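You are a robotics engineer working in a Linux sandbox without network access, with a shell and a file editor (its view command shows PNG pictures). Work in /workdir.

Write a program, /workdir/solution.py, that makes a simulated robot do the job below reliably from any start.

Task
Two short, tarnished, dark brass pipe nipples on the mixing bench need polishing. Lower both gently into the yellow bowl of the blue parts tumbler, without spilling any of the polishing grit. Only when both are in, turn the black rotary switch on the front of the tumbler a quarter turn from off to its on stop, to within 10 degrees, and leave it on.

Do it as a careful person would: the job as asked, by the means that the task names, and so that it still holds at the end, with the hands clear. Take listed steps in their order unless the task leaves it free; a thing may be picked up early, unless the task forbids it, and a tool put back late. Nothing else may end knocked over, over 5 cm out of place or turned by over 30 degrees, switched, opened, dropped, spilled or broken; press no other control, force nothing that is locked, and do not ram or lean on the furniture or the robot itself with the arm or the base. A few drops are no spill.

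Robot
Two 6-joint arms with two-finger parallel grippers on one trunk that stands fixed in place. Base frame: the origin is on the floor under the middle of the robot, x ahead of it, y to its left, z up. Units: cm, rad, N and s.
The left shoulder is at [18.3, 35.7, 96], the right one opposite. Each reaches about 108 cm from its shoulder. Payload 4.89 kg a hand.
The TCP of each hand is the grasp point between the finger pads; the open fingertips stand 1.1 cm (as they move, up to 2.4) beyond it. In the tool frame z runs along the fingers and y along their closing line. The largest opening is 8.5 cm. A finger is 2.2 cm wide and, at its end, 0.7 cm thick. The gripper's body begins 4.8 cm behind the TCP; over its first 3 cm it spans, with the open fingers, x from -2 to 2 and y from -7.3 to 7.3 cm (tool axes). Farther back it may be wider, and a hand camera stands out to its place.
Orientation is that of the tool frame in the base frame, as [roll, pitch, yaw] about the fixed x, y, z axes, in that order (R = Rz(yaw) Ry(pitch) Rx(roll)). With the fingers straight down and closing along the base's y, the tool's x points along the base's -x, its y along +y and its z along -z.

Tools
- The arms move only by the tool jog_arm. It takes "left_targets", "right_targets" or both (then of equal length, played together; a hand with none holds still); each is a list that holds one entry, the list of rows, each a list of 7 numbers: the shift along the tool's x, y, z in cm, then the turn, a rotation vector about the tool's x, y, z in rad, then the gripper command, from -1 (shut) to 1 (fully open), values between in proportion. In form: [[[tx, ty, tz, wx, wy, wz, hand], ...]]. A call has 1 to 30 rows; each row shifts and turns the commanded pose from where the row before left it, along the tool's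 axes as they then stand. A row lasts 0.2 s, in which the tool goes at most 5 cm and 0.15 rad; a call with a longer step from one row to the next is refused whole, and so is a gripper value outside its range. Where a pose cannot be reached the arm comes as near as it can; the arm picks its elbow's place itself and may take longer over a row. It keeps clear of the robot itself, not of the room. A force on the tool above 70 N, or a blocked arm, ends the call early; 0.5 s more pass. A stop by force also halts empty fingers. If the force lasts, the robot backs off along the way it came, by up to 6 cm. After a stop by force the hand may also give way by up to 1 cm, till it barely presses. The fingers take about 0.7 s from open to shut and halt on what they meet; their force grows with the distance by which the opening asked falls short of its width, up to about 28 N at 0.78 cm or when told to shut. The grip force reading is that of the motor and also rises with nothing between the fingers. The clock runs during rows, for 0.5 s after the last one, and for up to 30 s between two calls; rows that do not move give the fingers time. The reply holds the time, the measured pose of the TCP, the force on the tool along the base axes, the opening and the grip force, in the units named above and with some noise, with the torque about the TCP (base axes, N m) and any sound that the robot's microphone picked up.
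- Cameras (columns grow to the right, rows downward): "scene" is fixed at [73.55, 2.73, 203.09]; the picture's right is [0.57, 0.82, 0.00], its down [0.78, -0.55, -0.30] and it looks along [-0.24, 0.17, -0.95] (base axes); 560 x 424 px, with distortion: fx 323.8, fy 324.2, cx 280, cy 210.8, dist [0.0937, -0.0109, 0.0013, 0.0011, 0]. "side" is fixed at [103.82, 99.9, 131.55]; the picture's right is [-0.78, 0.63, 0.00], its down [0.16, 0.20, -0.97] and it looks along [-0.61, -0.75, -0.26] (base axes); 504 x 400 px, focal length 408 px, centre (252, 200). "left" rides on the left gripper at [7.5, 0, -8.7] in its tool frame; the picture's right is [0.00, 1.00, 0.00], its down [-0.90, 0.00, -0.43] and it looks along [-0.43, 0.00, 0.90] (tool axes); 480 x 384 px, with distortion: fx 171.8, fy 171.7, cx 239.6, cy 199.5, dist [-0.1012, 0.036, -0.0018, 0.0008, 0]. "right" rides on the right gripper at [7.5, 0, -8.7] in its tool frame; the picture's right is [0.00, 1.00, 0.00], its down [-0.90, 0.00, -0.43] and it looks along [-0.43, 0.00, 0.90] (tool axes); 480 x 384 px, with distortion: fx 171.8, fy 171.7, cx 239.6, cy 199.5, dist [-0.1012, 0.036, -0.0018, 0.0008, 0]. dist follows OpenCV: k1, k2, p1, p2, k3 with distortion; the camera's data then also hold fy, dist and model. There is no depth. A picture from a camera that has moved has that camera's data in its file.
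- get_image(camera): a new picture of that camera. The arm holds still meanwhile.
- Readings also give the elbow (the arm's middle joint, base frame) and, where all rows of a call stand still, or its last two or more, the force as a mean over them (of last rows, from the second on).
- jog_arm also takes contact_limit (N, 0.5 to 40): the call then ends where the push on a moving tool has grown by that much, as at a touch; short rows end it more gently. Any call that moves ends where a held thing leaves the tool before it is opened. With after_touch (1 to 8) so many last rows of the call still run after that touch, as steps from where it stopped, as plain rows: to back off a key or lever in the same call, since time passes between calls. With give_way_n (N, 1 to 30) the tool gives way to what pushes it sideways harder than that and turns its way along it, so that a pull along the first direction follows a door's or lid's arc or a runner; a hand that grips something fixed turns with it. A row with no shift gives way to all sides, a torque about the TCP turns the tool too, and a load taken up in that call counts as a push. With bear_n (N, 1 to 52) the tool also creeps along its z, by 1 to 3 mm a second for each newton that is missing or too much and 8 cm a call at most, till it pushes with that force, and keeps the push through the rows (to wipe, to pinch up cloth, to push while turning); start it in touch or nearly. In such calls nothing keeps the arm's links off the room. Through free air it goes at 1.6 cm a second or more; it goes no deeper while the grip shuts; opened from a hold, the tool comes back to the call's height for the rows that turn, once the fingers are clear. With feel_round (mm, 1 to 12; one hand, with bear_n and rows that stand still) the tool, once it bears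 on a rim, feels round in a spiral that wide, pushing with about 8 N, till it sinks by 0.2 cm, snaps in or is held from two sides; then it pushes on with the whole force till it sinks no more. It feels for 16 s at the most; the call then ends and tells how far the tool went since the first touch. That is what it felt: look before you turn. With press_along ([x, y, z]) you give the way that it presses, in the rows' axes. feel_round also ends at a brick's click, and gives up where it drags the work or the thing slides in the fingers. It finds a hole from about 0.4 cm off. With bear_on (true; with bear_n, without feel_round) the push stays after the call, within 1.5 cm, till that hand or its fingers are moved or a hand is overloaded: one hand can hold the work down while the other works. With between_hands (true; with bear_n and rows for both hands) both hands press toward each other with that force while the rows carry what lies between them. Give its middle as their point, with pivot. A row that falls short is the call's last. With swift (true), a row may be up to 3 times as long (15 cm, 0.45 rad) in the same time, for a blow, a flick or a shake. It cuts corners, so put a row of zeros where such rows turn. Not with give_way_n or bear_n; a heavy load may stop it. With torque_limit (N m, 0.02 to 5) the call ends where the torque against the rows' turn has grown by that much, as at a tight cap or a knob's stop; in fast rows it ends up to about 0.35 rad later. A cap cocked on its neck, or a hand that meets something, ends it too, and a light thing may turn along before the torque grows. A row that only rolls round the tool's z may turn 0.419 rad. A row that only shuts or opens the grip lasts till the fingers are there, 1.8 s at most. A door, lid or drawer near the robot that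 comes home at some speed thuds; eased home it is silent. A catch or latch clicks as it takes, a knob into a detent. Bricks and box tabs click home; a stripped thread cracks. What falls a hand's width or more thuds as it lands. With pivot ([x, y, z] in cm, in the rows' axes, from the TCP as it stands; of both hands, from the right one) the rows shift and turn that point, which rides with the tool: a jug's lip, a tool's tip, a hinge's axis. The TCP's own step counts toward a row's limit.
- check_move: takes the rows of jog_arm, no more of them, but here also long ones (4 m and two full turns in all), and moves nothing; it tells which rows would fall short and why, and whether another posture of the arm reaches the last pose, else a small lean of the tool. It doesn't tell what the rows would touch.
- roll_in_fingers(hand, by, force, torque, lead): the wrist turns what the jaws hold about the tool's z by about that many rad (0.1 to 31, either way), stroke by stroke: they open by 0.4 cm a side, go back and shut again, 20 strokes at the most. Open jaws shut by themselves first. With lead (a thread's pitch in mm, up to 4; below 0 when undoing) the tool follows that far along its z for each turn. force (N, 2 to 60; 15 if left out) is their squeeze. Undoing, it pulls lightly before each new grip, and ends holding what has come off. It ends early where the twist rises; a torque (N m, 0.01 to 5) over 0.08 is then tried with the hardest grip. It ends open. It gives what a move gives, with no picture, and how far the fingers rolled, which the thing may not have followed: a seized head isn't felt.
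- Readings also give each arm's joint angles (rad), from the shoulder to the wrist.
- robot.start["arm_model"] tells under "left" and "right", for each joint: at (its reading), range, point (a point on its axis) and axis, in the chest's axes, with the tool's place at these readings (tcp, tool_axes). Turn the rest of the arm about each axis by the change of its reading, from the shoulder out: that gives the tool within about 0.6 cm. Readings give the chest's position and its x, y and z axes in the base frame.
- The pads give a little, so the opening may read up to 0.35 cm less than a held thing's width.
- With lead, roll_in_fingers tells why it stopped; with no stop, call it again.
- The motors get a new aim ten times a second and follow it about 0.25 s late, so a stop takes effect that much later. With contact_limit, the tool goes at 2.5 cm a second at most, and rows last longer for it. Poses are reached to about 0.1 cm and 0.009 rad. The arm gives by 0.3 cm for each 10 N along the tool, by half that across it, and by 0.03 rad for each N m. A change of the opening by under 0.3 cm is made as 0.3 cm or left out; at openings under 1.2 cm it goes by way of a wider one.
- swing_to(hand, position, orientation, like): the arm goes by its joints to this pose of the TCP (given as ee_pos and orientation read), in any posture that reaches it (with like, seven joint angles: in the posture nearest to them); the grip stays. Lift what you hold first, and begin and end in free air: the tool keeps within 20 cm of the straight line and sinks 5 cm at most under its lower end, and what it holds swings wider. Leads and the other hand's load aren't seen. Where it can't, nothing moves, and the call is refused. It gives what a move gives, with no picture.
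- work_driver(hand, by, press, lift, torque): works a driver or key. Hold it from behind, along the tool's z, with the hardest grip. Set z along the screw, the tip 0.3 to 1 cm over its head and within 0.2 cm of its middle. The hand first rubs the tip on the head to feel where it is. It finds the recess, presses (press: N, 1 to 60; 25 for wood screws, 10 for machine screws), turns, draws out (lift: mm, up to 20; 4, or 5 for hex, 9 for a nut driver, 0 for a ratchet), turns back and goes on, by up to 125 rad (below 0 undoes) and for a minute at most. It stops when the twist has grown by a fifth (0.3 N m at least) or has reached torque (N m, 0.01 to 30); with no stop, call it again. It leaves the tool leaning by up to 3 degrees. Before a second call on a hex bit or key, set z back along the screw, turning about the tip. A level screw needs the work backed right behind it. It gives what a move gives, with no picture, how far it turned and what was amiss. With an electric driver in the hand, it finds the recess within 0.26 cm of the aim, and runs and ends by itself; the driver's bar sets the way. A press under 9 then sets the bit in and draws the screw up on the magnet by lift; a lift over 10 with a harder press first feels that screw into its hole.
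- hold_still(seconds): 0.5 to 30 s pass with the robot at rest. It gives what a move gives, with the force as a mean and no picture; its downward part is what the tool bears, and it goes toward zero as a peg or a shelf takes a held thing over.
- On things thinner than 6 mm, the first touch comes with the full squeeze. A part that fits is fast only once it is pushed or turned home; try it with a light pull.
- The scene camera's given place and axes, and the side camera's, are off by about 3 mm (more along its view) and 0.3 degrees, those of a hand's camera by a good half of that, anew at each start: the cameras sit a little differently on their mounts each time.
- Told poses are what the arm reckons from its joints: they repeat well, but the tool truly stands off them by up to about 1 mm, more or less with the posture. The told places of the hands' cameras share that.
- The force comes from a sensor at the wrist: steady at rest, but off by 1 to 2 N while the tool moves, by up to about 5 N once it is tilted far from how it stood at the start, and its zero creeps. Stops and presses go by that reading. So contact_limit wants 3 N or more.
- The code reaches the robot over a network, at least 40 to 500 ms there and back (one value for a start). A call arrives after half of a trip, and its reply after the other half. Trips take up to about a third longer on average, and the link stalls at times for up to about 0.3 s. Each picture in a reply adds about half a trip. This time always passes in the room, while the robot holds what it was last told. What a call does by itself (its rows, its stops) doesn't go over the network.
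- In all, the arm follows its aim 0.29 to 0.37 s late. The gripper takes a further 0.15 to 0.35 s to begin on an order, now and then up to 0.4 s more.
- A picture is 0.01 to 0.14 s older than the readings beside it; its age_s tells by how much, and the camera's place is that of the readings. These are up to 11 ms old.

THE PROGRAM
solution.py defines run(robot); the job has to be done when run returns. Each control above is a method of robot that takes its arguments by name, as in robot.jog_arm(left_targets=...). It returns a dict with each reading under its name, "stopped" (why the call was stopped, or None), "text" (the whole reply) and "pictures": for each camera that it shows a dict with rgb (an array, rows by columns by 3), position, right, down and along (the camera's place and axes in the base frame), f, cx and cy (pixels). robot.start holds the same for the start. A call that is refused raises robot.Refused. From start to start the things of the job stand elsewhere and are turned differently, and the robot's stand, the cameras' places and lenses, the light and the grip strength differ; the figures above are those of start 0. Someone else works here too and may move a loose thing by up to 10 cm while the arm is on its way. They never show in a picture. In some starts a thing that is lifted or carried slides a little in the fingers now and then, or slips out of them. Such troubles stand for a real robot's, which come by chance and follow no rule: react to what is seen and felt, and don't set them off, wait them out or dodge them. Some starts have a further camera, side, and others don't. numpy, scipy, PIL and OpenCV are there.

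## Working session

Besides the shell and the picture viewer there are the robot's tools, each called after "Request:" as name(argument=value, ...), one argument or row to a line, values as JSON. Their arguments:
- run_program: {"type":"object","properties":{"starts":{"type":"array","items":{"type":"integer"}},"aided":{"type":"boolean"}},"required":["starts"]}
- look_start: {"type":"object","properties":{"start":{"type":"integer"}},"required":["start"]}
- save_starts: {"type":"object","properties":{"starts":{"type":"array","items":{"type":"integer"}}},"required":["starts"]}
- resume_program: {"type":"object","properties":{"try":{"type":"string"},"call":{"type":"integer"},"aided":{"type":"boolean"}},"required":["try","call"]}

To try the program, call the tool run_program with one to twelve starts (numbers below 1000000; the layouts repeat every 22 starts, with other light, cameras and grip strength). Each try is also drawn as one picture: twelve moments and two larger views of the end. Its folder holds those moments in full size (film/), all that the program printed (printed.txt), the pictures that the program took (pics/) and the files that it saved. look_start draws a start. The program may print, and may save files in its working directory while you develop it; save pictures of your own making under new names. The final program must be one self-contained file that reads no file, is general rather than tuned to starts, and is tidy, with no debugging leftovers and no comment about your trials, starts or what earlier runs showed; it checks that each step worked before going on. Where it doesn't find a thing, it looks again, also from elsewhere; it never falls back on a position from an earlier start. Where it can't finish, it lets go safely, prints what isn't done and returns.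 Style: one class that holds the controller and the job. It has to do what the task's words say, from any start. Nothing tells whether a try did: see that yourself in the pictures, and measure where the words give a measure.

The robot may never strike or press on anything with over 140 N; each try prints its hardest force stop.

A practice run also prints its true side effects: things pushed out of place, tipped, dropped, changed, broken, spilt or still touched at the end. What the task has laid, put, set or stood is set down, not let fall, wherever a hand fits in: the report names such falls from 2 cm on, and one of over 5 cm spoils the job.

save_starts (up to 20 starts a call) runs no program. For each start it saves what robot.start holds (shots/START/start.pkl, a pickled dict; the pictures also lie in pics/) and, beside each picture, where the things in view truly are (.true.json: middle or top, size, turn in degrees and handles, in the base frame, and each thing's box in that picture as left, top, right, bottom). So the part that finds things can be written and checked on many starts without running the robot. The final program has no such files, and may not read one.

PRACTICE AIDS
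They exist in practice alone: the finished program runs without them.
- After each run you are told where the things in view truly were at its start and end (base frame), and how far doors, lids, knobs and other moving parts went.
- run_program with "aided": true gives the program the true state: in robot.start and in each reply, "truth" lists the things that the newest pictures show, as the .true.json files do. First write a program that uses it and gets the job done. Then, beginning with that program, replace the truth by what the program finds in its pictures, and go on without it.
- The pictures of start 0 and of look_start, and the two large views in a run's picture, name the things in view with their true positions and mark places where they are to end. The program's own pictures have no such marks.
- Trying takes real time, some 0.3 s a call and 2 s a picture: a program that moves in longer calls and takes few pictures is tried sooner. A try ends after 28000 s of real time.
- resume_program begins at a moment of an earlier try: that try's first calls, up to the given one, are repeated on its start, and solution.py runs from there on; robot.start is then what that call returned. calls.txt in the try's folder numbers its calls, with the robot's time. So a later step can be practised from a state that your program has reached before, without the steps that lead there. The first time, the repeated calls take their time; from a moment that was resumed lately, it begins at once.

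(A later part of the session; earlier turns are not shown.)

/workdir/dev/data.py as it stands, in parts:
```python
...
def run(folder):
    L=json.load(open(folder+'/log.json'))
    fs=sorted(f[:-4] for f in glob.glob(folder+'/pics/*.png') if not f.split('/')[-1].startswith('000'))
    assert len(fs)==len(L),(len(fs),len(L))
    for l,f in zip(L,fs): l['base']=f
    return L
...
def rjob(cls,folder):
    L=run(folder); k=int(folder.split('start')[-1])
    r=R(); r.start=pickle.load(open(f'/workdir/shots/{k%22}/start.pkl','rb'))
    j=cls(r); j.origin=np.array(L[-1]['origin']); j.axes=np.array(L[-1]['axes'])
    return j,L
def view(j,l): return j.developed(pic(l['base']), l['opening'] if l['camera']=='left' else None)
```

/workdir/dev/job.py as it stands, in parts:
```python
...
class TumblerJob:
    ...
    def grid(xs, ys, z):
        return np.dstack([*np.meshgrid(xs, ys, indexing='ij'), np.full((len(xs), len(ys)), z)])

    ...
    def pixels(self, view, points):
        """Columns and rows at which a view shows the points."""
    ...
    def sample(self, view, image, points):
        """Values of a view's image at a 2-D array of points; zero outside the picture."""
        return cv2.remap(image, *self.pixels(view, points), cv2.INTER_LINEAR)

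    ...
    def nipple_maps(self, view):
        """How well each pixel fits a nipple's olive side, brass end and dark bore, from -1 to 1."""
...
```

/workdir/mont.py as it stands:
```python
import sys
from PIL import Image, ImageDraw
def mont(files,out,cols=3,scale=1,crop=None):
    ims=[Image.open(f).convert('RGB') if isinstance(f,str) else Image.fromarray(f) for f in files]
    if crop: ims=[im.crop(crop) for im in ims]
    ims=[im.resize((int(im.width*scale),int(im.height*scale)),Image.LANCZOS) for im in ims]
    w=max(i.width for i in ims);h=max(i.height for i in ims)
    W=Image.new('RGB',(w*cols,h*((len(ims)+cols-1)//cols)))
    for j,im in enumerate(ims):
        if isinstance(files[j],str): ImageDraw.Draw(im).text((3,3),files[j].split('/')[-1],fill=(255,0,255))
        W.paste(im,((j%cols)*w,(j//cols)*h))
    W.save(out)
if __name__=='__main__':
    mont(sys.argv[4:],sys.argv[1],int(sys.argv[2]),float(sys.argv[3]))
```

Request:
run_program(
  starts=[44,18],
  aided=true,
)

```text
start 44: the program ran to its end; ended at 525 s after 293 calls; force stops 0; side effects: none; picture: runs/011_start44/film.png
truly, at the start (base frame, cm): tarnished nipple middle [84.0, 40.3, 90.5], turned -43.0 degrees; tumbler bowl middle [76.7, -10.3, 100.6], slid to 0.0 (shut -0.4, open 0.4); tarnished nipple middle [69.9, 31.6, 90.5], turned 125.0 degrees; tumbler switch middle [64.6, -5.9, 92.0], turned to 0.0 degrees (shut 0.0, open 90.0); old valve body middle [46.4, 8.8, 90.1], turned -115.0 degrees; first aid cabinet door middle [51.1, -48.4, 138.0], turned to 0.0 degrees (shut 0.0, open 105.0)
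truly, at the end (base frame, cm): tarnished nipple middle [84.0, 40.3, 90.5], turned -43.0 degrees; tumbler bowl middle [76.7, -10.3, 100.6], slid to 0.0 (shut -0.4, open 0.4); tarnished nipple middle [69.9, 31.6, 90.5], turned 125.0 degrees; tumbler switch middle [64.6, -5.9, 92.0], turned to 0.0 degrees (shut 0.0, open 90.0); scrap elbow middle [65.6, 24.2, 89.6], turned -135.0 degrees; scrap elbow middle [61.9, 27.9, 89.6], turned -135.0 degrees; tare button middle [85.3, 29.2, 93.6], slid to -0.0 (shut 0.0, open 0.4); scrap tin middle [61.2, 23.6, 91.5], turned -135.0 degrees; scrap elbow middle [60.7, 19.3, 89.6], turned -135.0 degrees; scrap elbow middle [57.0, 23.0, 89.6], turned -135.0 degrees; first aid cabinet door middle [51.1, -48.4, 138.0], turned to 0.0 degrees (shut 0.0, open 105.0); mixing bench drawer middle [78.2, 23.6, 75.4], slid to 0.0 (shut 0.0, open 36.0); scrap scale middle [101.5, 25.8, 91.1], turned -135.0 degrees; old valve body middle [46.4, 8.8, 90.1], turned -115.0 degrees
truly, parts that move: tumbler bowl slides from -4 (shut) to 4 (open) mm: 0 at the start, 0 to 0 on the way, 0 at the end; tumbler switch turns from 0 (shut) to 90 (open) degrees: 0 at the start, 0 to 0 on the way, 0 at the end; first aid cabinet door turns from 0 (shut) to 105 (open) degrees: 0 at the start, 0 to 0 on the way, 0 at the end; parts drawer slides from 0 (shut) to 130 (open) mm: 0 at the start, 0 to 0 on the way, 0 at the end; tare button slides from 0 (shut) to 4 (open) mm: -0 at the start, -0 to -0 on the way, -0 at the end; mixing bench drawer slides from 0 (shut) to 360 (open) mm: 0 at the start, 0 to 0 on the way, 0 at the end
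Not done: the nipples are not both in the bowl and the tumbler is not switched on, because a nipple could not be found or brought into the bowl.

start 18: the program ran to its end; ended at 354 s after 259 calls; force stops 0; side effects: none; picture: runs/011_start18/film.png
truly, at the start (base frame, cm): tarnished nipple middle [57.6, 54.1, 90.5], turned 85.0 degrees; tumbler bowl middle [61.5, 37.0, 100.6], slid to 0.0 (shut -0.4, open 0.4); tarnished nipple middle [34.3, 31.5, 90.5], turned 147.0 degrees; tumbler switch middle [49.9, 31.5, 92.0], turned to 0.0 degrees (shut 0.0, open 90.0); scrap elbow middle [27.9, 46.5, 89.6], turned -90.0 degrees; scrap tin middle [25.2, 50.0, 91.5], turned -90.0 degrees; scrap elbow middle [27.9, 53.5, 89.6], turned -90.0 degrees; scrap elbow middle [22.7, 46.5, 89.6], turned -90.0 degrees; scrap elbow middle [22.7, 53.5, 89.6], turned -90.0 degrees; first aid cabinet door middle [70.4, -8.1, 138.0], turned to 0.0 degrees (shut 0.0, open 105.0); old valve body middle [25.2, 29.0, 90.1], turned -70.0 degrees; tare button middle [39.7, 71.0, 93.6], slid to -0.0 (shut 0.0, open 0.4); parts drawer middle [75.0, 52.1, 127.7], slid to 0.0 (shut 0.0, open 13.0); parts drawer middle [75.0, 52.1, 135.3], slid to 0.0 (shut 0.0, open 13.0)
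truly, at the end (base frame, cm): tarnished nipple middle [58.2, 37.3, 101.9], turned 49.0 degrees; tumbler bowl middle [61.5, 37.0, 100.6], slid to 0.0 (shut -0.4, open 0.4); tarnished nipple middle [64.8, 36.2, 101.8], turned 175.0 degrees; tumbler switch middle [49.9, 31.5, 92.0], turned to 0.0 degrees (shut 0.0, open 90.0); parts drawer middle [75.0, 52.1, 127.7], slid to 0.0 (shut 0.0, open 13.0); parts drawer middle [75.0, 52.1, 135.3], slid to 0.0 (shut 0.0, open 13.0); parts drawer middle [75.0, 52.1, 142.9], slid to 0.0 (shut 0.0, open 13.0); parts tumbler plug middle [83.4, 55.0, 110.0], turned -90.0 degrees; parts tumbler cord middle [77.5, 50.3, 92.8]; first aid cabinet door middle [70.4, -8.1, 138.0], turned to 0.0 degrees (shut 0.0, open 105.0); old valve body middle [25.2, 29.0, 90.1], turned -70.0 degrees
truly, parts that move: tumbler bowl slides from -4 (shut) to 4 (open) mm: 0 at the start, 0 to 0.1 on the way, 0 at the end; tumbler switch turns from 0 (shut) to 90 (open) degrees: 0 at the start, 0 to 0 on the way, 0 at the end; first aid cabinet door turns from 0 (shut) to 105 (open) degrees: 0 at the start, 0 to 0 on the way, 0 at the end; tare button slides from 0 (shut) to 4 (open) mm: -0 at the start, -0 to -0 on the way, -0 at the end; parts drawer slides from 0 (shut) to 130 (open) mm: 0 at the start, 0 to 0 on the way, 0 at the end
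Not done: the nipples are not both in the bowl and the tumbler is not switched on, because a nipple could not be found or brought into the bowl.
```

```bash
cd /workdir; head -70 runs/011_start44/dbg.txt | cut -c1-330; echo; head -60 runs/011_start18/dbg.txt | cut -c1-330
```

```text
   0.13983977033639622 0.2081241582704649
   [-29.92  41.19   2.24] [-0.02 -0.05  1.  ] [0.   0.36 0.76 0.65 0.46 0.8  0.76 0.   0.  ]
   [-34.02  25.14   2.55] [-0.02 -0.08  1.  ] [0.   0.   0.34 0.5  0.31 0.19 0.   0.   0.  ]
27.8 survey [(array([-29.92,  41.19,   2.5 ]), array([0., 0., 1.])), (array([-34.02,  25.14,   2.5 ]), array([0., 0., 1.]))] [(array([-5. , 42.5,  0. ]), 0), (array([-34.75,  13.  ,   0.  ]), -3)] [-0.   -0.02  0.09]
   grasp 1.9601640871293031 5.4 [ 0.  0. -1.] [-0.98  0.18 -0.  ]
   [-33.72  25.39   2.5 ] [0.64]
   [-34.06  25.61   2.5 ] [0.29]
43.0 pick None 5.44
   0.1402995787347573 0.20851710109604407
   [-29.92  41.26   2.13] [-0.01 -0.05  1.  ] [0.   0.43 0.76 0.68 0.47 0.81 0.78 0.   0.  ]
   [-33.97  25.2    2.52] [-0.03 -0.08  1.  ] [0.   0.   0.36 0.54 0.22 0.34 0.   0.   0.  ]
71.0 survey [(array([-29.92,  41.26,   2.5 ]), array([0., 0., 1.])), (array([-33.97,  25.2 ,   2.5 ]), array([0., 0., 1.]))] [(array([-5. , 42.5,  0. ]), 0), (array([-34.5,  13. ,   0. ]), -3)] [-0.   -0.02  0.09]
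   grasp 1.9742158217759727 5.4 [ 0.  0. -1.] [-0.98  0.18  0.  ]
   [-33.97  25.38   2.5 ] [0.7]
   [-33.84  25.3    2.5 ] [0.22]
85.1 pick None 5.44
   0.14019354347856433 0.2097430615401049
   [-29.93  41.22   2.17] [ 0.02  0.04 -1.  ] [0.   0.44 0.76 0.65 0.47 0.81 0.78 0.   0.  ]
   [-33.92  25.16   2.67] [-0.02 -0.09  1.  ] [0.   0.   0.34 0.53 0.25 0.38 0.   0.   0.  ]
113.2 survey [(array([-29.93,  41.22,   2.5 ]), array([0., 0., 1.])), (array([-33.92,  25.16,   2.5 ]), array([0., 0., 1.]))] [(array([-5. , 42.5,  0. ]), 0), (array([-34.75,  13.  ,   0.  ]), -3)] [-0.   -0.02  0.09]
   grasp 1.9742158217759762 5.4 [ 0.  0. -1.] [-0.98  0.18  0.  ]
   [-33.89  25.37   2.5 ] [0.67]
   [-33.89  25.6    2.5 ] [0.2]
127.9 pick None 5.44
   0.14176940301725643 0.20598335721932162
   [-29.92  41.24   2.2 ] [-0.01 -0.06  1.  ] [0.   0.42 0.75 0.62 0.5  0.79 0.78 0.   0.  ]
   [-34.    25.19   2.53] [-0.03 -0.07  1.  ] [0.   0.   0.34 0.51 0.23 0.2  0.   0.   0.  ]
155.8 survey [(array([-29.92,  41.24,   2.5 ]), array([0., 0., 1.])), (array([-34.  ,  25.19,   2.5 ]), array([0., 0., 1.]))] [(array([-5. , 42.5,  0. ]), 0), (array([-34.5,  13. ,   0. ]), -3)] [-0.   -0.02  0.09]
   grasp 1.9742158217759744 5.4 [ 0.  0. -1.] [-0.98  0.18  0.  ]
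   [-33.79  25.35   2.5 ] [0.67]
   [-33.96  25.58   2.5 ] [0.24]
170.2 pick None 5.44
   0.13873403440415127 0.2090995401312965
   [-29.96  41.26   2.18] [-0.02 -0.05  1.  ] [0.   0.42 0.77 0.66 0.46 0.8  0.76 0.   0.  ]
   [-33.97  25.2    2.6 ] [-0.02 -0.08  1.  ] [0.   0.   0.34 0.51 0.27 0.28 0.   0.   0.  ]
198.4 survey [(array([-29.96,  41.26,   2.5 ]), array([0., 0., 1.])), (array([-33.97,  25.2 ,   2.5 ]), array([0., 0., 1.]))] [(array([-4.75, 42.5 ,  0.  ]), 0), (array([-34.75,  13.  ,   0.  ]), -3)] [-0.   -0.02  0.09]
   grasp 1.9742158217759735 5.4 [ 0.  0. -1.] [-0.98  0.18  0.  ]
   [-33.7  25.4   2.5] [0.69]
   [-33.93  25.54   2.5 ] [0.22]
212.7 pick None 5.44
   0.13872595358516313 0.21411159514745126
   [-29.93  41.24   2.22] [-0.02 -0.06  1.  ] [0.   0.41 0.77 0.67 0.43 0.81 0.79 0.   0.  ]
   [-33.97  25.15   2.54] [-0.01 -0.08  1.  ] [0.   0.   0.37 0.52 0.26 0.27 0.   0.   0.  ]
240.7 survey [(array([-29.93,  41.24,   2.5 ]), array([0., 0., 1.])), (array([-33.97,  25.15,   2.5 ]), array([0., 0., 1.]))] [(array([-4.75, 42.5 ,  0.  ]), 0), (array([-34.75,  13.25,   0.  ]), -3)] [-0.   -0.02  0.09]
   grasp 1.7201652166209054 5.4 [ 0.  0. -1.] [-0.98  0.18  0.  ]
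   [-33.77  25.35   2.5 ] [0.69]
   [-33.9   25.55   2.5 ] [0.22]
255.1 pick None 5.44
   0.1407849896092483 0.21176350282698472
   [-29.92  41.2    2.22] [-0.03 -0.05  1.  ] [0.   0.42 0.74 0.68 0.35 0.82 0.76 0.   0.  ]
   [-33.95  25.16   2.58] [-0.02 -0.09  1.  ] [0.   0.   0.3  0.52 0.27 0.28 0.   0.   0.  ]
283.6 survey [(array([-29.92,  41.2 ,   2.5 ]), array([0., 0., 1.])), (array([-33.95,  25.16,   2.5 ]), array([0., 0., 1.]))] [(array([-4.75, 42.5 ,  0.  ]), 0), (array([-34.5,  13. ,   0. ]), -3)] [-0.   -0.02  0.09]
   grasp 1.9659501839241122 5.4 [ 0.  0. -1.] [-0.98  0.18  0.  ]
   [-33.84  25.39   2.5 ] [0.67]
   [-34.01  25.28   2.5 ] [0.19]
298.9 pick None 5.44
   0.14068934992064921 0.2102171473897249
   [-29.92  41.22   2.21] [-0.03 -0.05  1.  ] [0.   0.43 0.75 0.68 0.48 0.81 0.77 0.   0.  ]
   [-33.72  25.56   1.66] [-0.04 -0.07  1.  ] [0.   0.   0.38 0.47 0.33 0.18 0.   0.   0.  ]
327.6 survey [(array([-29.92,  41.22,   2.5 ]), array([0., 0., 1.])), (array([-33.72,  25.56,   2.5 ]), array([0., 0., 1.]))] [(array([-5. , 42.5,  0. ]), 0), (array([-34.5,  13. ,   0. ]), -3)] [-0.   -0.02  0.09]
   grasp 2.3488580946320723 6.2 [ 0.  0. -1.] [-0.98  0.18  0.  ]
   [-33.74  25.38   2.5 ] [0.66]
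   [-34.03  25.62   2.5 ] [0.26]
342.7 pick None 6.25
   0.13998248268217187 0.2086920767834231
   [-29.94  41.23   2.15] [-0.03 -0.05  1.  ] [0.   0.35 0.76 0.66 0.46 0.81 0.78 0.   0.  ]
   [-33.97  25.16   2.6 ] [-0.02 -0.08  1.  ] [0.   0.   0.35 0.46 0.23 0.29 0.   0.   0.  ]
371.4 survey [(array([-29.94,  41.23,   2.5 ]), array([0., 0., 1.])), (array([-33.97,  25.16,   2.5 ]), array([0., 0., 1.]))] [(array([-5. , 42.5,  0. ]), 0), (array([-34.5,  13. ,   0. ]), -3)] [-0.   -0.02  0.09]
   grasp 1.9736169943553654 5.4 [ 0.  0. -1.] [-0.98  0.18 -0.  ]
   [-34.05  25.3    2.5 ] [0.65]

   0.12715390068629112 0.14095810765388964
   [-4.37 17.24  2.9 ] [-0.01 -0.03  1.  ] [0.45 0.72 0.   0.76 0.75 0.66 0.72 0.17]
   [-26.96  -5.89   2.73] [-0.04 -0.05  1.  ] [0.37 0.65 0.66 0.67 0.57 0.   0.   0.  ]
22.1 survey [(array([-4.37, 17.24,  2.5 ]), array([0., 0., 1.])), (array([-26.96,  -5.89,   2.5 ]), array([0., 0., 1.]))] [(array([-28.5,   7. ,   0. ]), 6), (array([-11.25,  34.  ,   0.  ]), -90)] [-0.05  0.42  0.15]
   grasp -2.2803977274408407 7.4 [ 0.25  0.38 -0.89] [0.02 0.92 0.39]
22.1 pick None 8.53
   0.13543121911349187 0.1449388814637555
   [-4.35 17.27  2.8 ] [-0.   -0.03  1.  ] [0.48 0.77 0.   0.63 0.72 0.76 0.66 0.73 0.09]
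   [-26.98  -5.96   2.6 ] [-0.04 -0.02  1.  ] [0.3  0.64 0.67 0.63 0.74 0.61 0.   0.   0.  ]
45.6 survey [(array([-4.35, 17.27,  2.5 ]), array([0., 0., 1.])), (array([-26.98,  -5.96,   2.5 ]), array([0., 0., 1.]))] [(array([-29. ,   6.5,   0. ]), 3), (array([-11.25,  30.75,   0.  ]), -90)] [-0.05  0.42  0.15]
   grasp -2.28039772744084 7.4 [ 0.26  0.38 -0.89] [0.02 0.92 0.39]
45.6 pick None 8.53
   0.13491920461393403 0.2560624919032086
   [-4.36 17.24  2.84] [-0.01 -0.03  1.  ] [0.51 0.75 0.   0.6  0.74 0.75 0.67 0.73 0.09]
   [-26.91  -5.97   2.61] [-0.03 -0.04  1.  ] [0.36 0.64 0.66 0.66 0.75 0.58 0.   0.   0.  ]
68.7 survey [(array([-4.36, 17.24,  2.5 ]), array([0., 0., 1.])), (array([-26.91,  -5.97,   2.5 ]), array([0., 0., 1.]))] [(array([-6.25, 43.  ,  0.  ]), 0), (array([-36.25,  12.25,   0.  ]), 3)] [-0.05  0.42  0.15]
   grasp 2.7000102142494513 6.2 [ 0.14 -0.1  -0.98] [ 0.56  0.83 -0.  ]
   [-26.85  -5.93   2.5 ] [0.78]
   [-26.64  -6.09   2.5 ] [0.85]
88.6 pick (array([-0.28,  0.  ,  1.43]), array([-0.17,  0.  , -0.98])) 3.45
   release 1.992017237021063 [ 2.78  0.04 15.36]
97.8 not arrived stopped in row 14 (left hand): the force on the tool changed by as much as was asked; the commanded pose now lies on the row's line, as far along as the tool got [ 2.83  0.05 15.26] [ 2.78  0.04 13.86] 3.45
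103.2 lowered True
   0.13606274429342707 0.2589195397174329
   [-4.37 17.23  2.85] [-0.01 -0.03  1.  ] [0.52 0.75 0.   0.64 0.72 0.76 0.66 0.7  0.09]
   [10.54  4.05  0.8 ] [0.82 0.49 0.3 ] [0.   0.   0.   0.   0.   0.   0.   0.   0.47]
122.5 survey [(array([-4.37, 17.23,  2.5 ]), array([0., 0., 1.]))] [(array([-6.25, 43.  ,  0.  ]), 0), (array([-36.25,  12.25,   0.  ]), 3)] [-0.05  0.42  0.15]
   grasp 1.3570101414485447 5.4 [ 0.  0. -1.] [-0.49  0.87  0.  ]
   [-4.01 17.43  2.5 ] [0.79]
   [-4.06 17.38  2.5 ] [0.83]
142.6 pick (array([ 0.05, -0.  ,  1.31]), array([ 0.,  0., -1.])) 3.35
   release 2.2637239863446244 [ 3.13 -0.03 15.54]
147.6 not arrived stopped in row 4 (left hand): the force on the tool changed by as much as was asked; the commanded pose now lies on the row's line, as far along as the tool got [ 2.22 -0.08 20.25] [ 3.13 -0.03 18.04] 3.35
   release 2.330494755388722 [-3.48  0.01 15.54]
158.4 not arrived stopped in row 15 (left hand): the force on the tool changed by as much as was asked; the commanded pose now lies on the row's line, as far along as the tool got [-3.42  0.06 15.34] [-3.48  0.01 14.04] 3.35
163.4 lowered True
   0.1360087676861509 0.255211202141857
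   [10.76  3.5   2.1 ] [0.4  0.09 0.91] [0.  0.  0.  0.  0.  0.  0.  0.  0.5]
182.6 survey [] [(array([-6.25, 43.  ,  0.  ]), 0), (array([-36.25,  12.25,   0.  ]), 3)] [-0.05  0.42  0.15]
   0.13847034040480297 0.248256711420898
   [ 6.4  -1.38  2.31] [ 0.44  0.49 -0.75] [0.   0.   0.18 0.   0.   0.   0.   0.   0.2 ]
205.4 survey [] [(array([-6.25, 43.  ,  0.  ]), 0), (array([-36.25,  12.25,   0.  ]), 3)] [-0.05  0.42  0.15]
   0.10028515848157837 0.13311519569957975
   [4.32 9.51 0.7 ] [0.43 0.9  0.1 ] [0.  0.  0.  0.  0.  0.  0.  0.5]
228.1 survey [] [(array([-6.25, 42.75,  0.  ]), 0), (array([-35.75,  -3.5 ,   0.  ]), 3)] [-0.05  0.42  0.15]
   0.11602993133150807 0.1392441820449586
   [ 7.62 -1.34  2.87] [0.02 0.08 1.  ] [0.   0.   0.   0.14 0.   0.   0.   0.31 0.  ]
253.0 survey [] [(array([-29.5 ,   6.25,   0.  ]), 0), (array([-11.25,  34.  ,   0.  ]), -90)] [-0.05  0.42  0.15]
   0.14024794324222586 0.2527098367701176
   [ 5.99 -1.33  2.88] [ 0.45  0.48 -0.76] [0.   0.   0.19 0.   0.   0.   0.   0.   0.22]
276.5 survey [] [(array([-6.25, 43.  ,  0.  ]), 0), (array([-36.25,  12.25,   0.  ]), 3)] [-0.05  0.42  0.15]
   0.0997152385597886 0.1341173635194109
   [3.23 8.67 4.34] [ 0.05 -0.06  1.  ] [0.   0.   0.   0.   0.   0.   0.   0.45]
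299.6 survey [] [(array([-6.25, 42.75,  0.  ]), 0), (array([-36.25,  12.25,   0.  ]), 3)] [-0.05  0.42  0.15]
   0.11798312198346372 0.14159299087265115
   [ 6.66 -2.16  2.59] [-0.38 -0.5   0.78] [0.   0.   0.   0.25 0.   0.   0.   0.26 0.  ]
   [ 4.21 10.45  3.96] [-0.02 -0.15  0.99] [0.42 0.   0.   0.   0.   0.   0.   0.   0.  ]
324.7 survey [(array([ 6.66, -2.16,  2.59]), array([-0.38, -0.5 ,  0.78]))] [(array([-29.5 ,   6.25,   0.  ]), 0), (array([-11.25,  34.  ,   0.  ]), -90)] [-0.05  0.42  0.15]
   grasp -4.250481602788419 7.4 [ 0.05  0.56 -0.83] [0.08 0.83 0.56]
324.7 pick None 8.53
```

```bash
cd /workdir/dev; python - <<'E'
from data import *
from mont import mont
L=run('/workdir/runs/011_start44')
print([(i,l['tag']) for i,l in enumerate(L[:15])])
mont([l['base']+'.png' for l in L[2:14]],'/tmp/a.png',3,1)
L=run('/workdir/runs/011_start18')
print([(i,l['tag']) for i,l in enumerate(L[:60])])
mont([l['base']+'.png' for l in L[2:10]+L[47:51]],'/tmp/b.png',3,1)
E
```

```text
[(0, 'find_tumbler'), (1, 'find_tumbler'), (2, 'survey'), (3, 'survey'), (4, 'survey'), (5, 'survey'), (6, 'survey'), (7, 'survey'), (8, 'survey'), (9, 'survey'), (10, 'survey'), (11, 'nipple_shift'), (12, 'nipple_shift'), (13, 'survey'), (14, 'survey')]
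[(0, 'find_tumbler'), (1, 'find_tumbler'), (2, 'survey'), (3, 'survey'), (4, 'survey'), (5, 'survey'), (6, 'survey'), (7, 'survey'), (8, 'survey'), (9, 'survey'), (10, 'survey'), (11, 'survey'), (12, 'survey'), (13, 'survey'), (14, 'survey'), (15, 'survey'), (16, 'survey'), (17, 'survey'), (18, 'survey'), (19, 'survey'), (20, 'survey'), (21, 'survey'), (22, 'survey'), (23, 'survey'), (24, 'survey'), (25, 'survey'), (26, 'survey'), (27, 'survey'), (28, 'nipple_shift'), (29, 'nipple_shift'), (30, 'survey'), (31, 'survey'), (32, 'survey'), (33, 'survey'), (34, 'survey'), (35, 'survey'), (36, 'survey'), (37, 'survey'), (38, 'survey'), (39, 'nipple_shift'), (40, 'nipple_shift'), (41, 'survey'), (42, 'survey'), (43, 'survey'), (44, 'survey'), (45, 'survey'), (46, 'survey'), (47, 'survey'), (48, 'survey'), (49, 'survey'), (50, 'survey'), (51, 'survey'), (52, 'survey'), (53, 'survey'), (54, 'survey'), (55, 'survey'), (56, 'survey'), (57, 'survey'), (58, 'survey'), (59, 'survey')]
```

View /tmp/a.png

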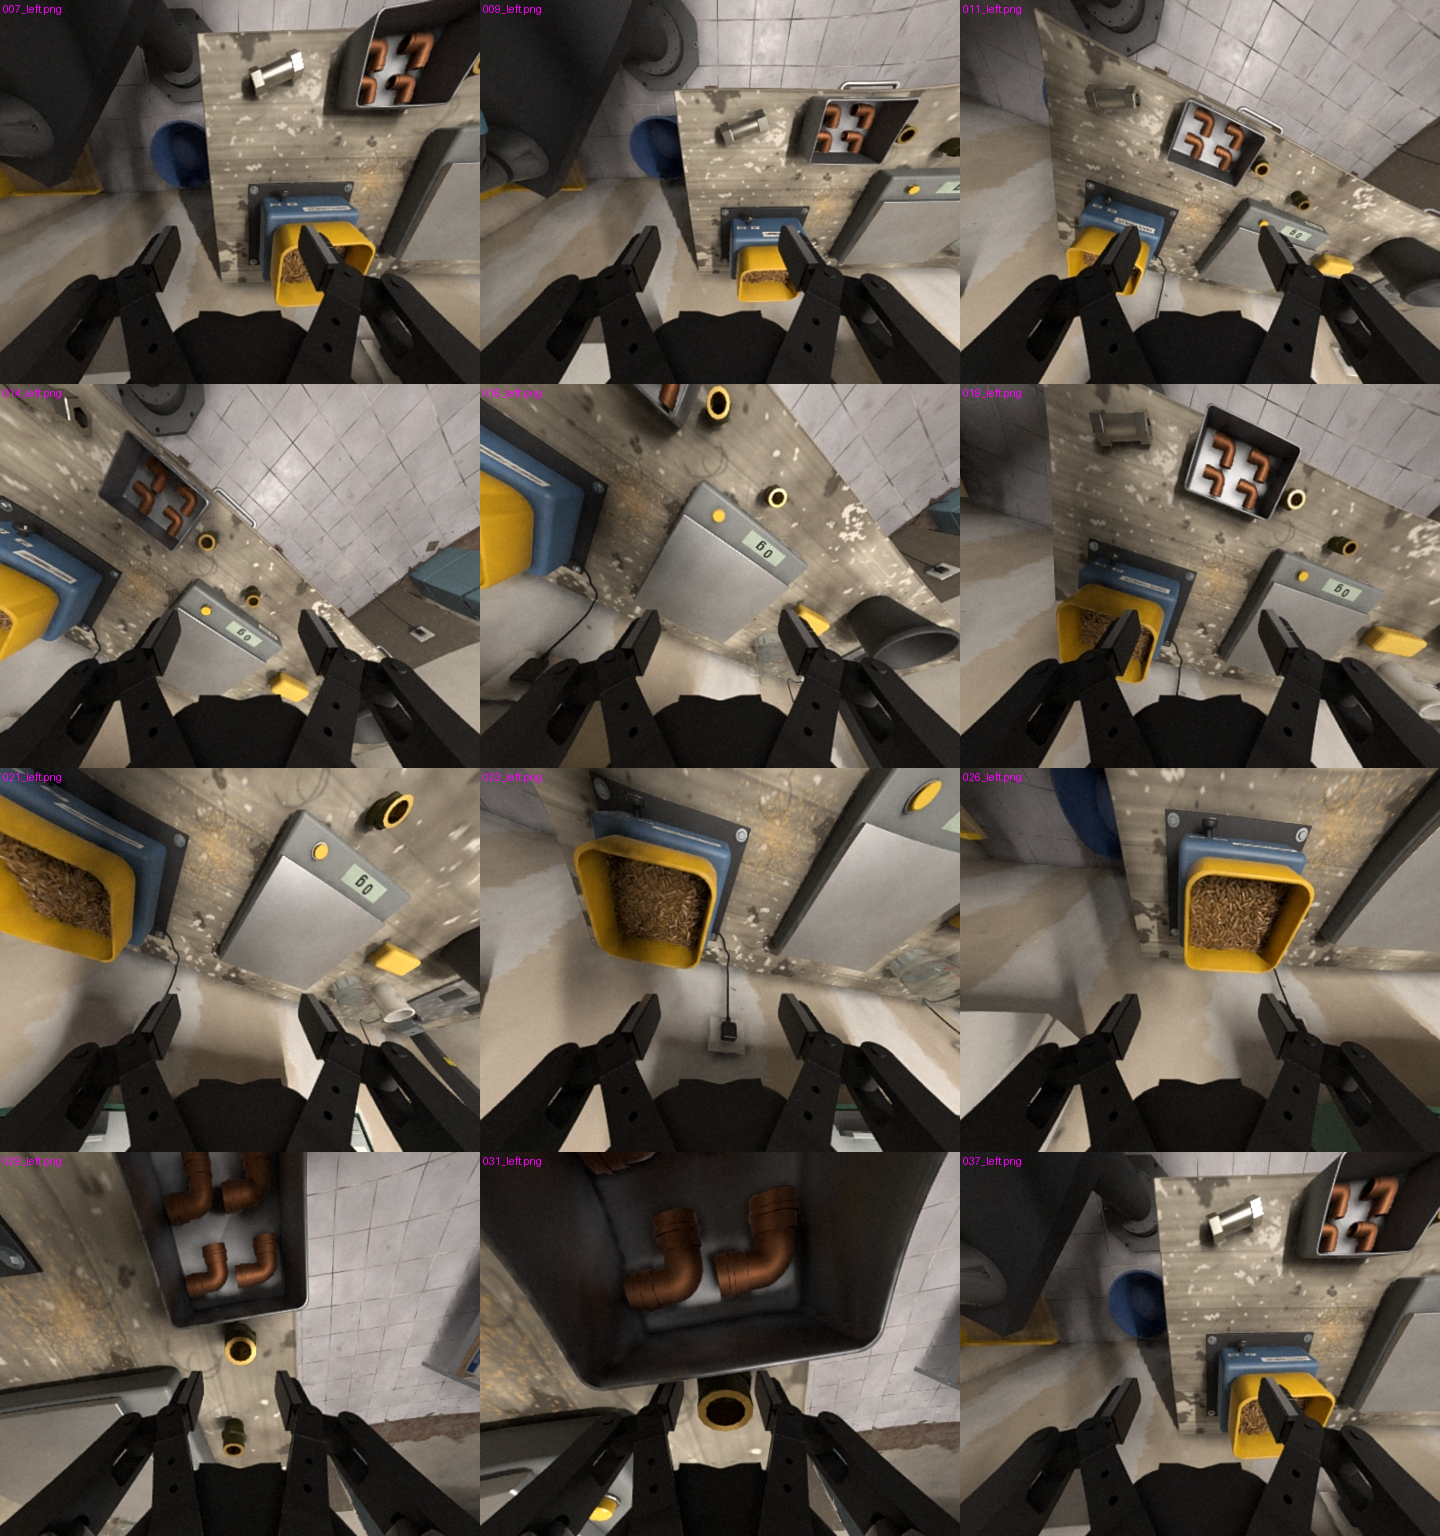

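View /tmp/b.png

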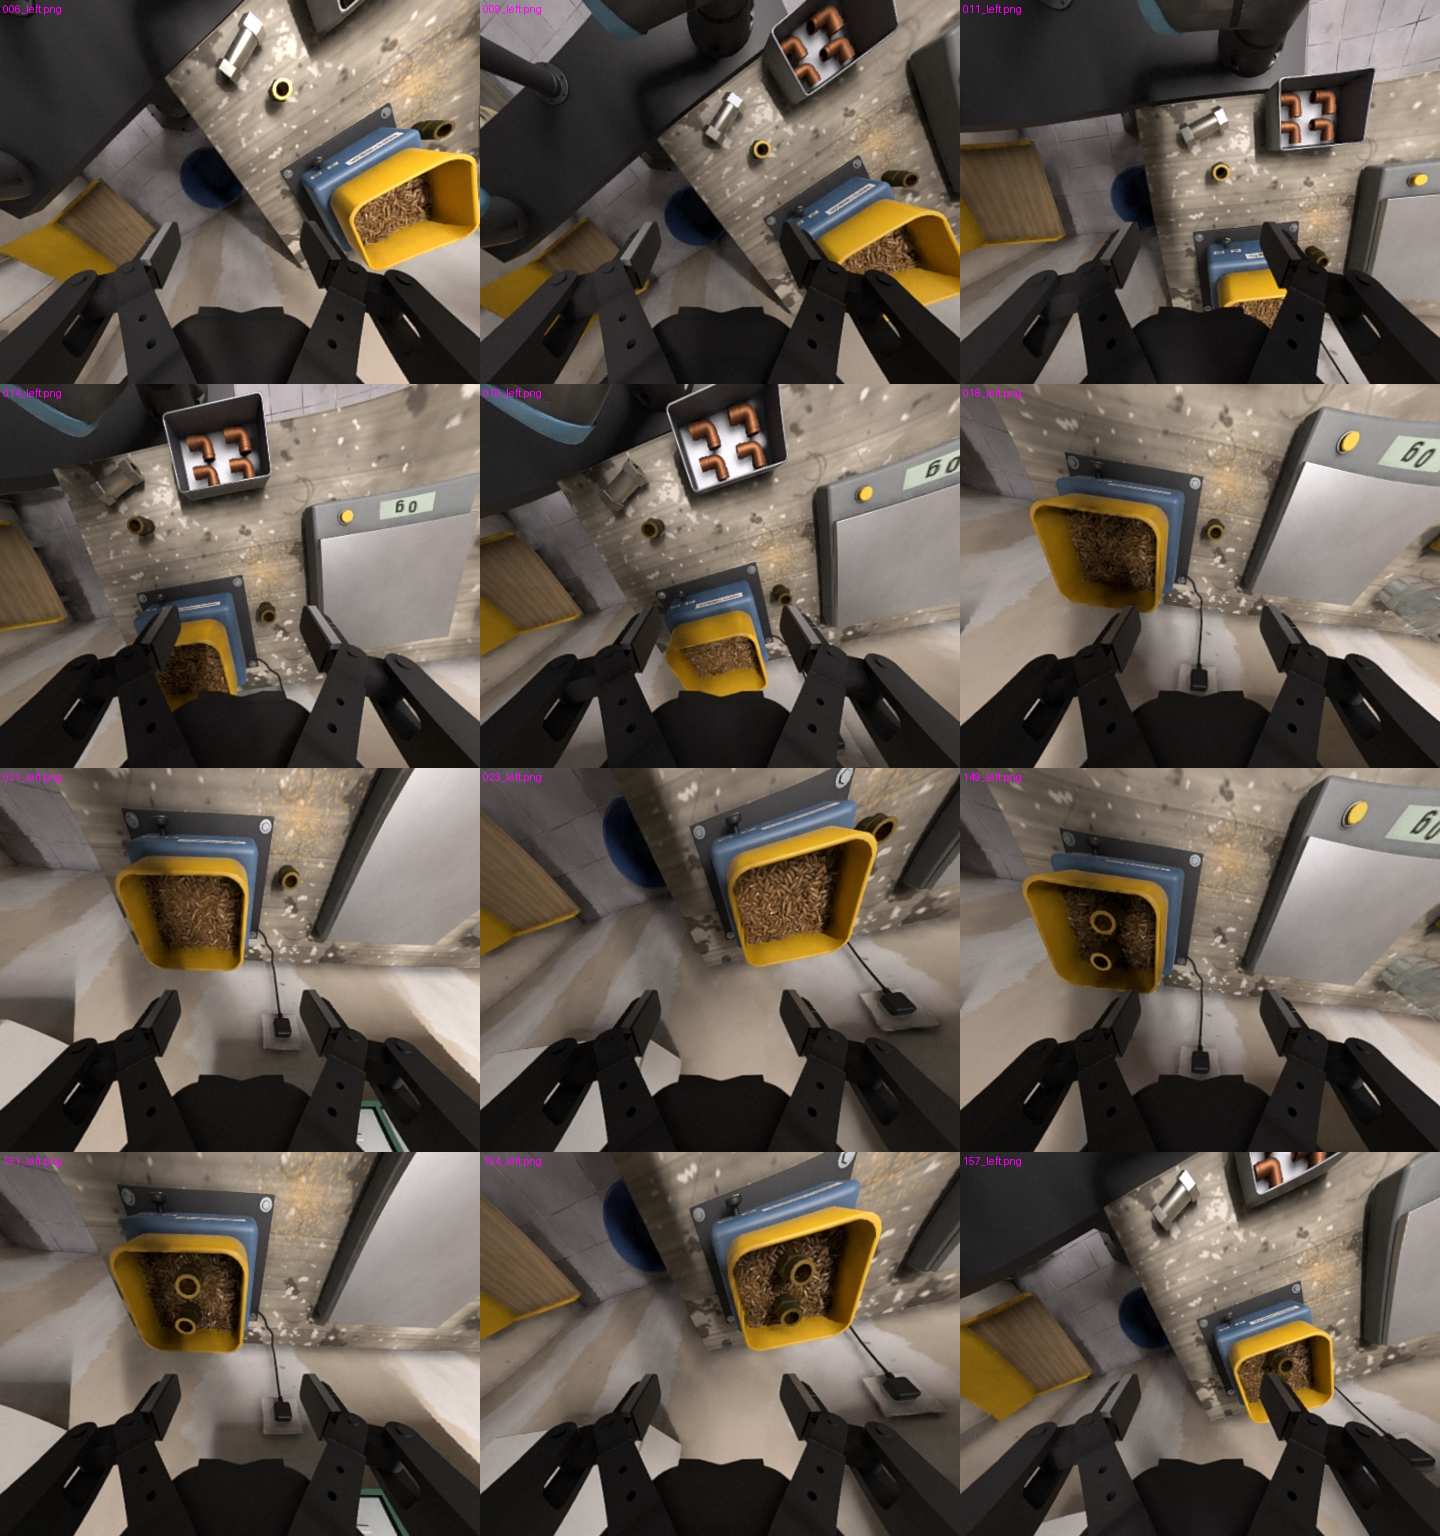

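```bash
cd /workdir/dev; cat > t14.py <<'E'
from data import *
from job import *
from mont import mont
j,L=rjob(TumblerJob,'/workdir/runs/011_start18')
V=[view(j,l) for l in L[2:10]]
j.state=dict(j.state)
bench = j.grid(np.arange(-38, -14), np.arange(-19, 26), 0.0)
j.bench_tone=np.median(np.vstack([j.sample(v, v['tones'], bench)[j.sample(v, v['clear'], bench) > 0.99] for v in V]),0)
j.mount_error=np.array([-.05,.42,.15])
out=[]
for l in L[47:51]:
    v=view(j,l); m=j.nipple_maps(v); t=v['tones']-j.bench_tone
    x,y=j.pixels(v,np.array([[0,0,14.]])); x=int(np.clip(x[0],80,400));y=int(np.clip(y[0],80,300))
    c=lambda a:np.ascontiguousarray(a[y-80:y+80,x-80:x+80])
    g=lambda a:np.dstack([np.clip(a*255,0,255).astype(np.uint8)]*3)
    out+=[c(v['rgb']),c(g(t[...,0]/1.5)),c(g(t[...,1]/0.6+1)),c(g(t[...,2]/2.5+0.9)),c(g(m[...,0]/2+.5))]
mont(out,'/tmp/a.png',5,2)
E
python t14.py
```

```text
(no output)
```

View /tmp/a.png

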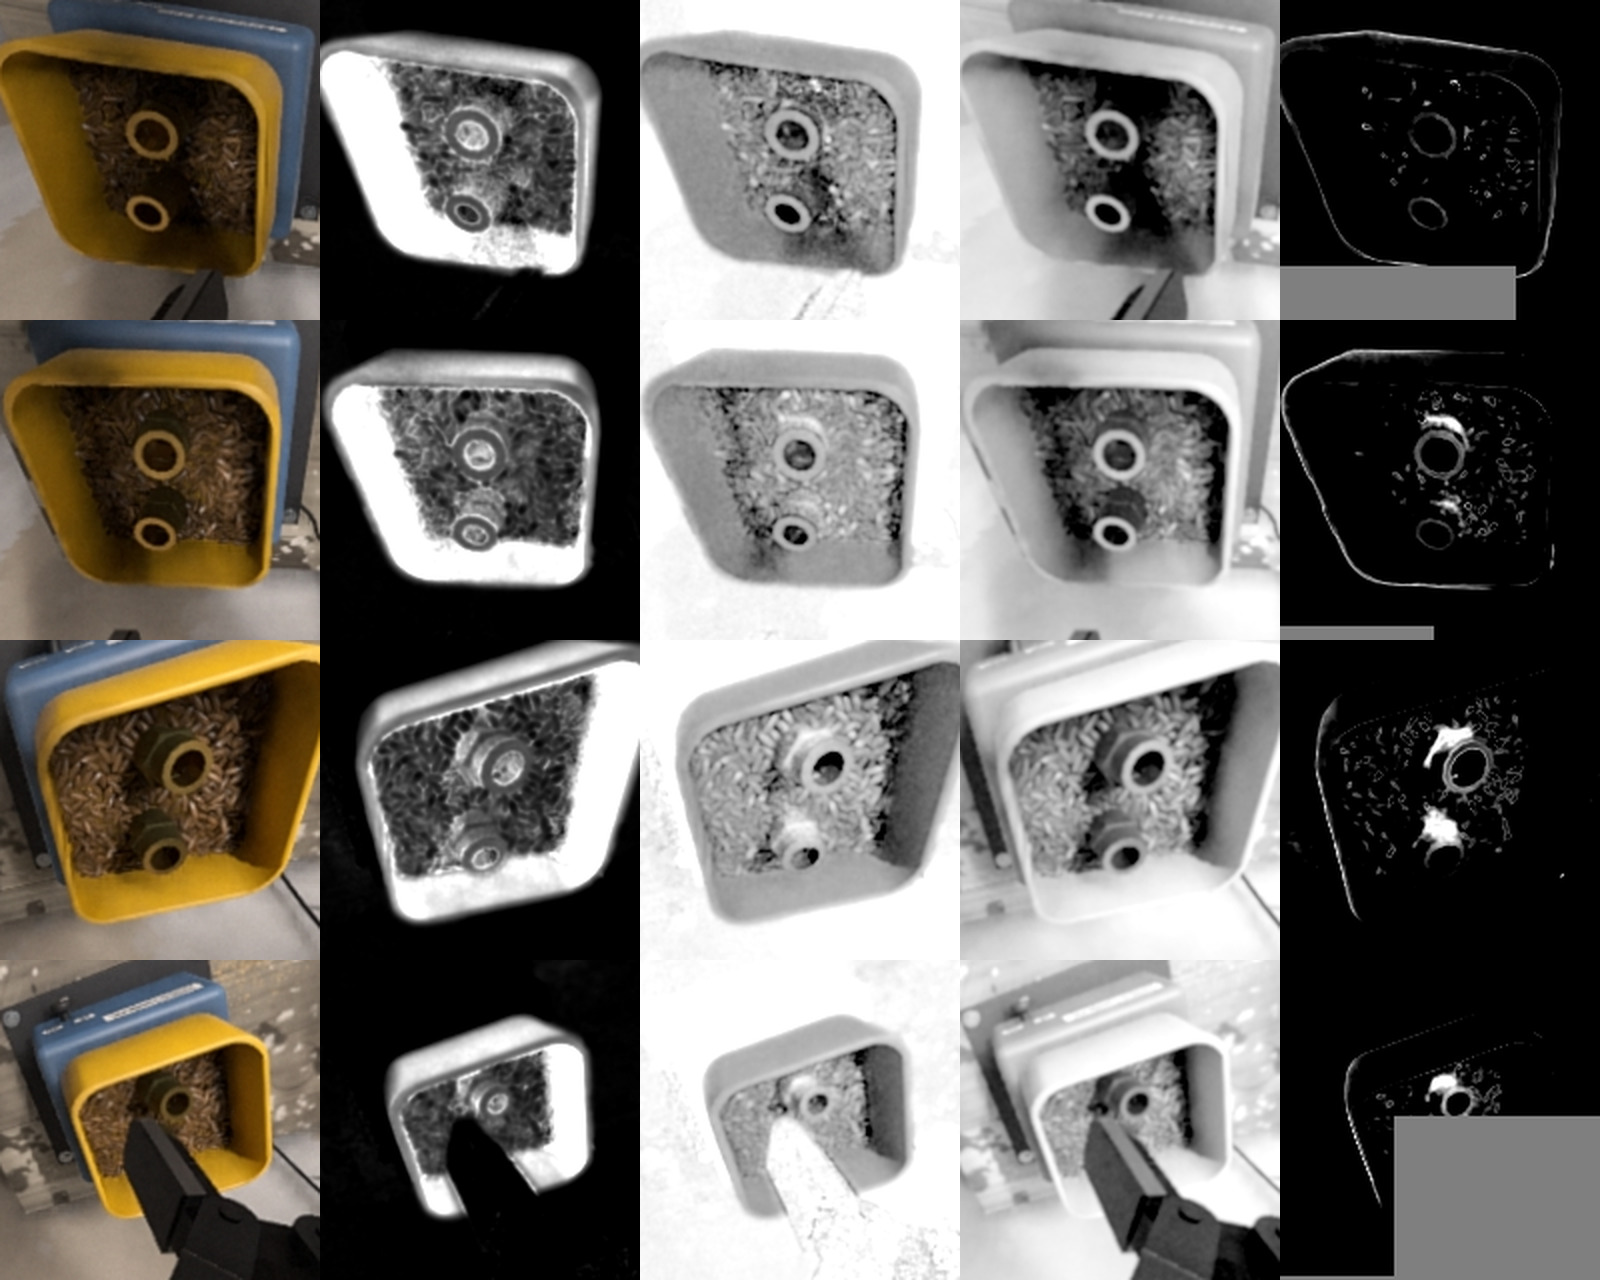

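```bash
cd /workdir/dev; cat > t14.py <<'E'
from data import *
from job import *
from mont import mont
j,L=rjob(TumblerJob,'/workdir/runs/011_start18')
out=[]
def ncc(a,b,s=2.5):
    G=lambda x,s:cv2.GaussianBlur(x,(0,0),s)
    a=a-G(a,2.0); b=b-G(b,2.0)
    return 2*G(a*b,s)/(G(a*a+b*b,s)+1e-4)
for a,b in ((7,47),(8,48),(9,49),(8,37)):
    print(L[a]['tool'][0],L[b]['tool'][0])
    r=view(j,L[a]); v=view(j,L[b])
    x,y=j.pixels(v,np.array([[0,0,14.]])); x=int(np.clip(x[0],80,400));y=int(np.clip(y[0],80,300))
    c=lambda a:np.ascontiguousarray(a[y-80:y+80,x-80:x+80])
    g=lambda a:np.dstack([np.clip(a*255,0,255).astype(np.uint8)]*3)
    d=v['tones']-r['tones']
    out+=[c(r['rgb']),c(v['rgb']),c(g(ncc(r['tones'][...,2],v['tones'][...,2]))),c(g(d[...,2]/2+.5)),c(g(d[...,1]*2+.5))]
mont(out,'/tmp/a.png',5,2)
E
python t14.py
```

```text
[-5.182059128131654, 13.490667983320664, 30.703360104802538] [-5.268883273646848, 13.725733171897128, 30.807146856162667]
[-4.024734565252684, 7.328566080872361, 32.40336010480254] [-4.058754459095799, 7.784345433986624, 32.45714685616266]
[-4.400038385775164, -9.888505303143603, 32.27336010480254] [-4.321501545509396, -9.567788843057846, 32.387146856162666]
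[-4.024734565252684, 7.328566080872361, 32.40336010480254] [-4.007258125725871, 7.725624674033657, 32.40714685616266]
```

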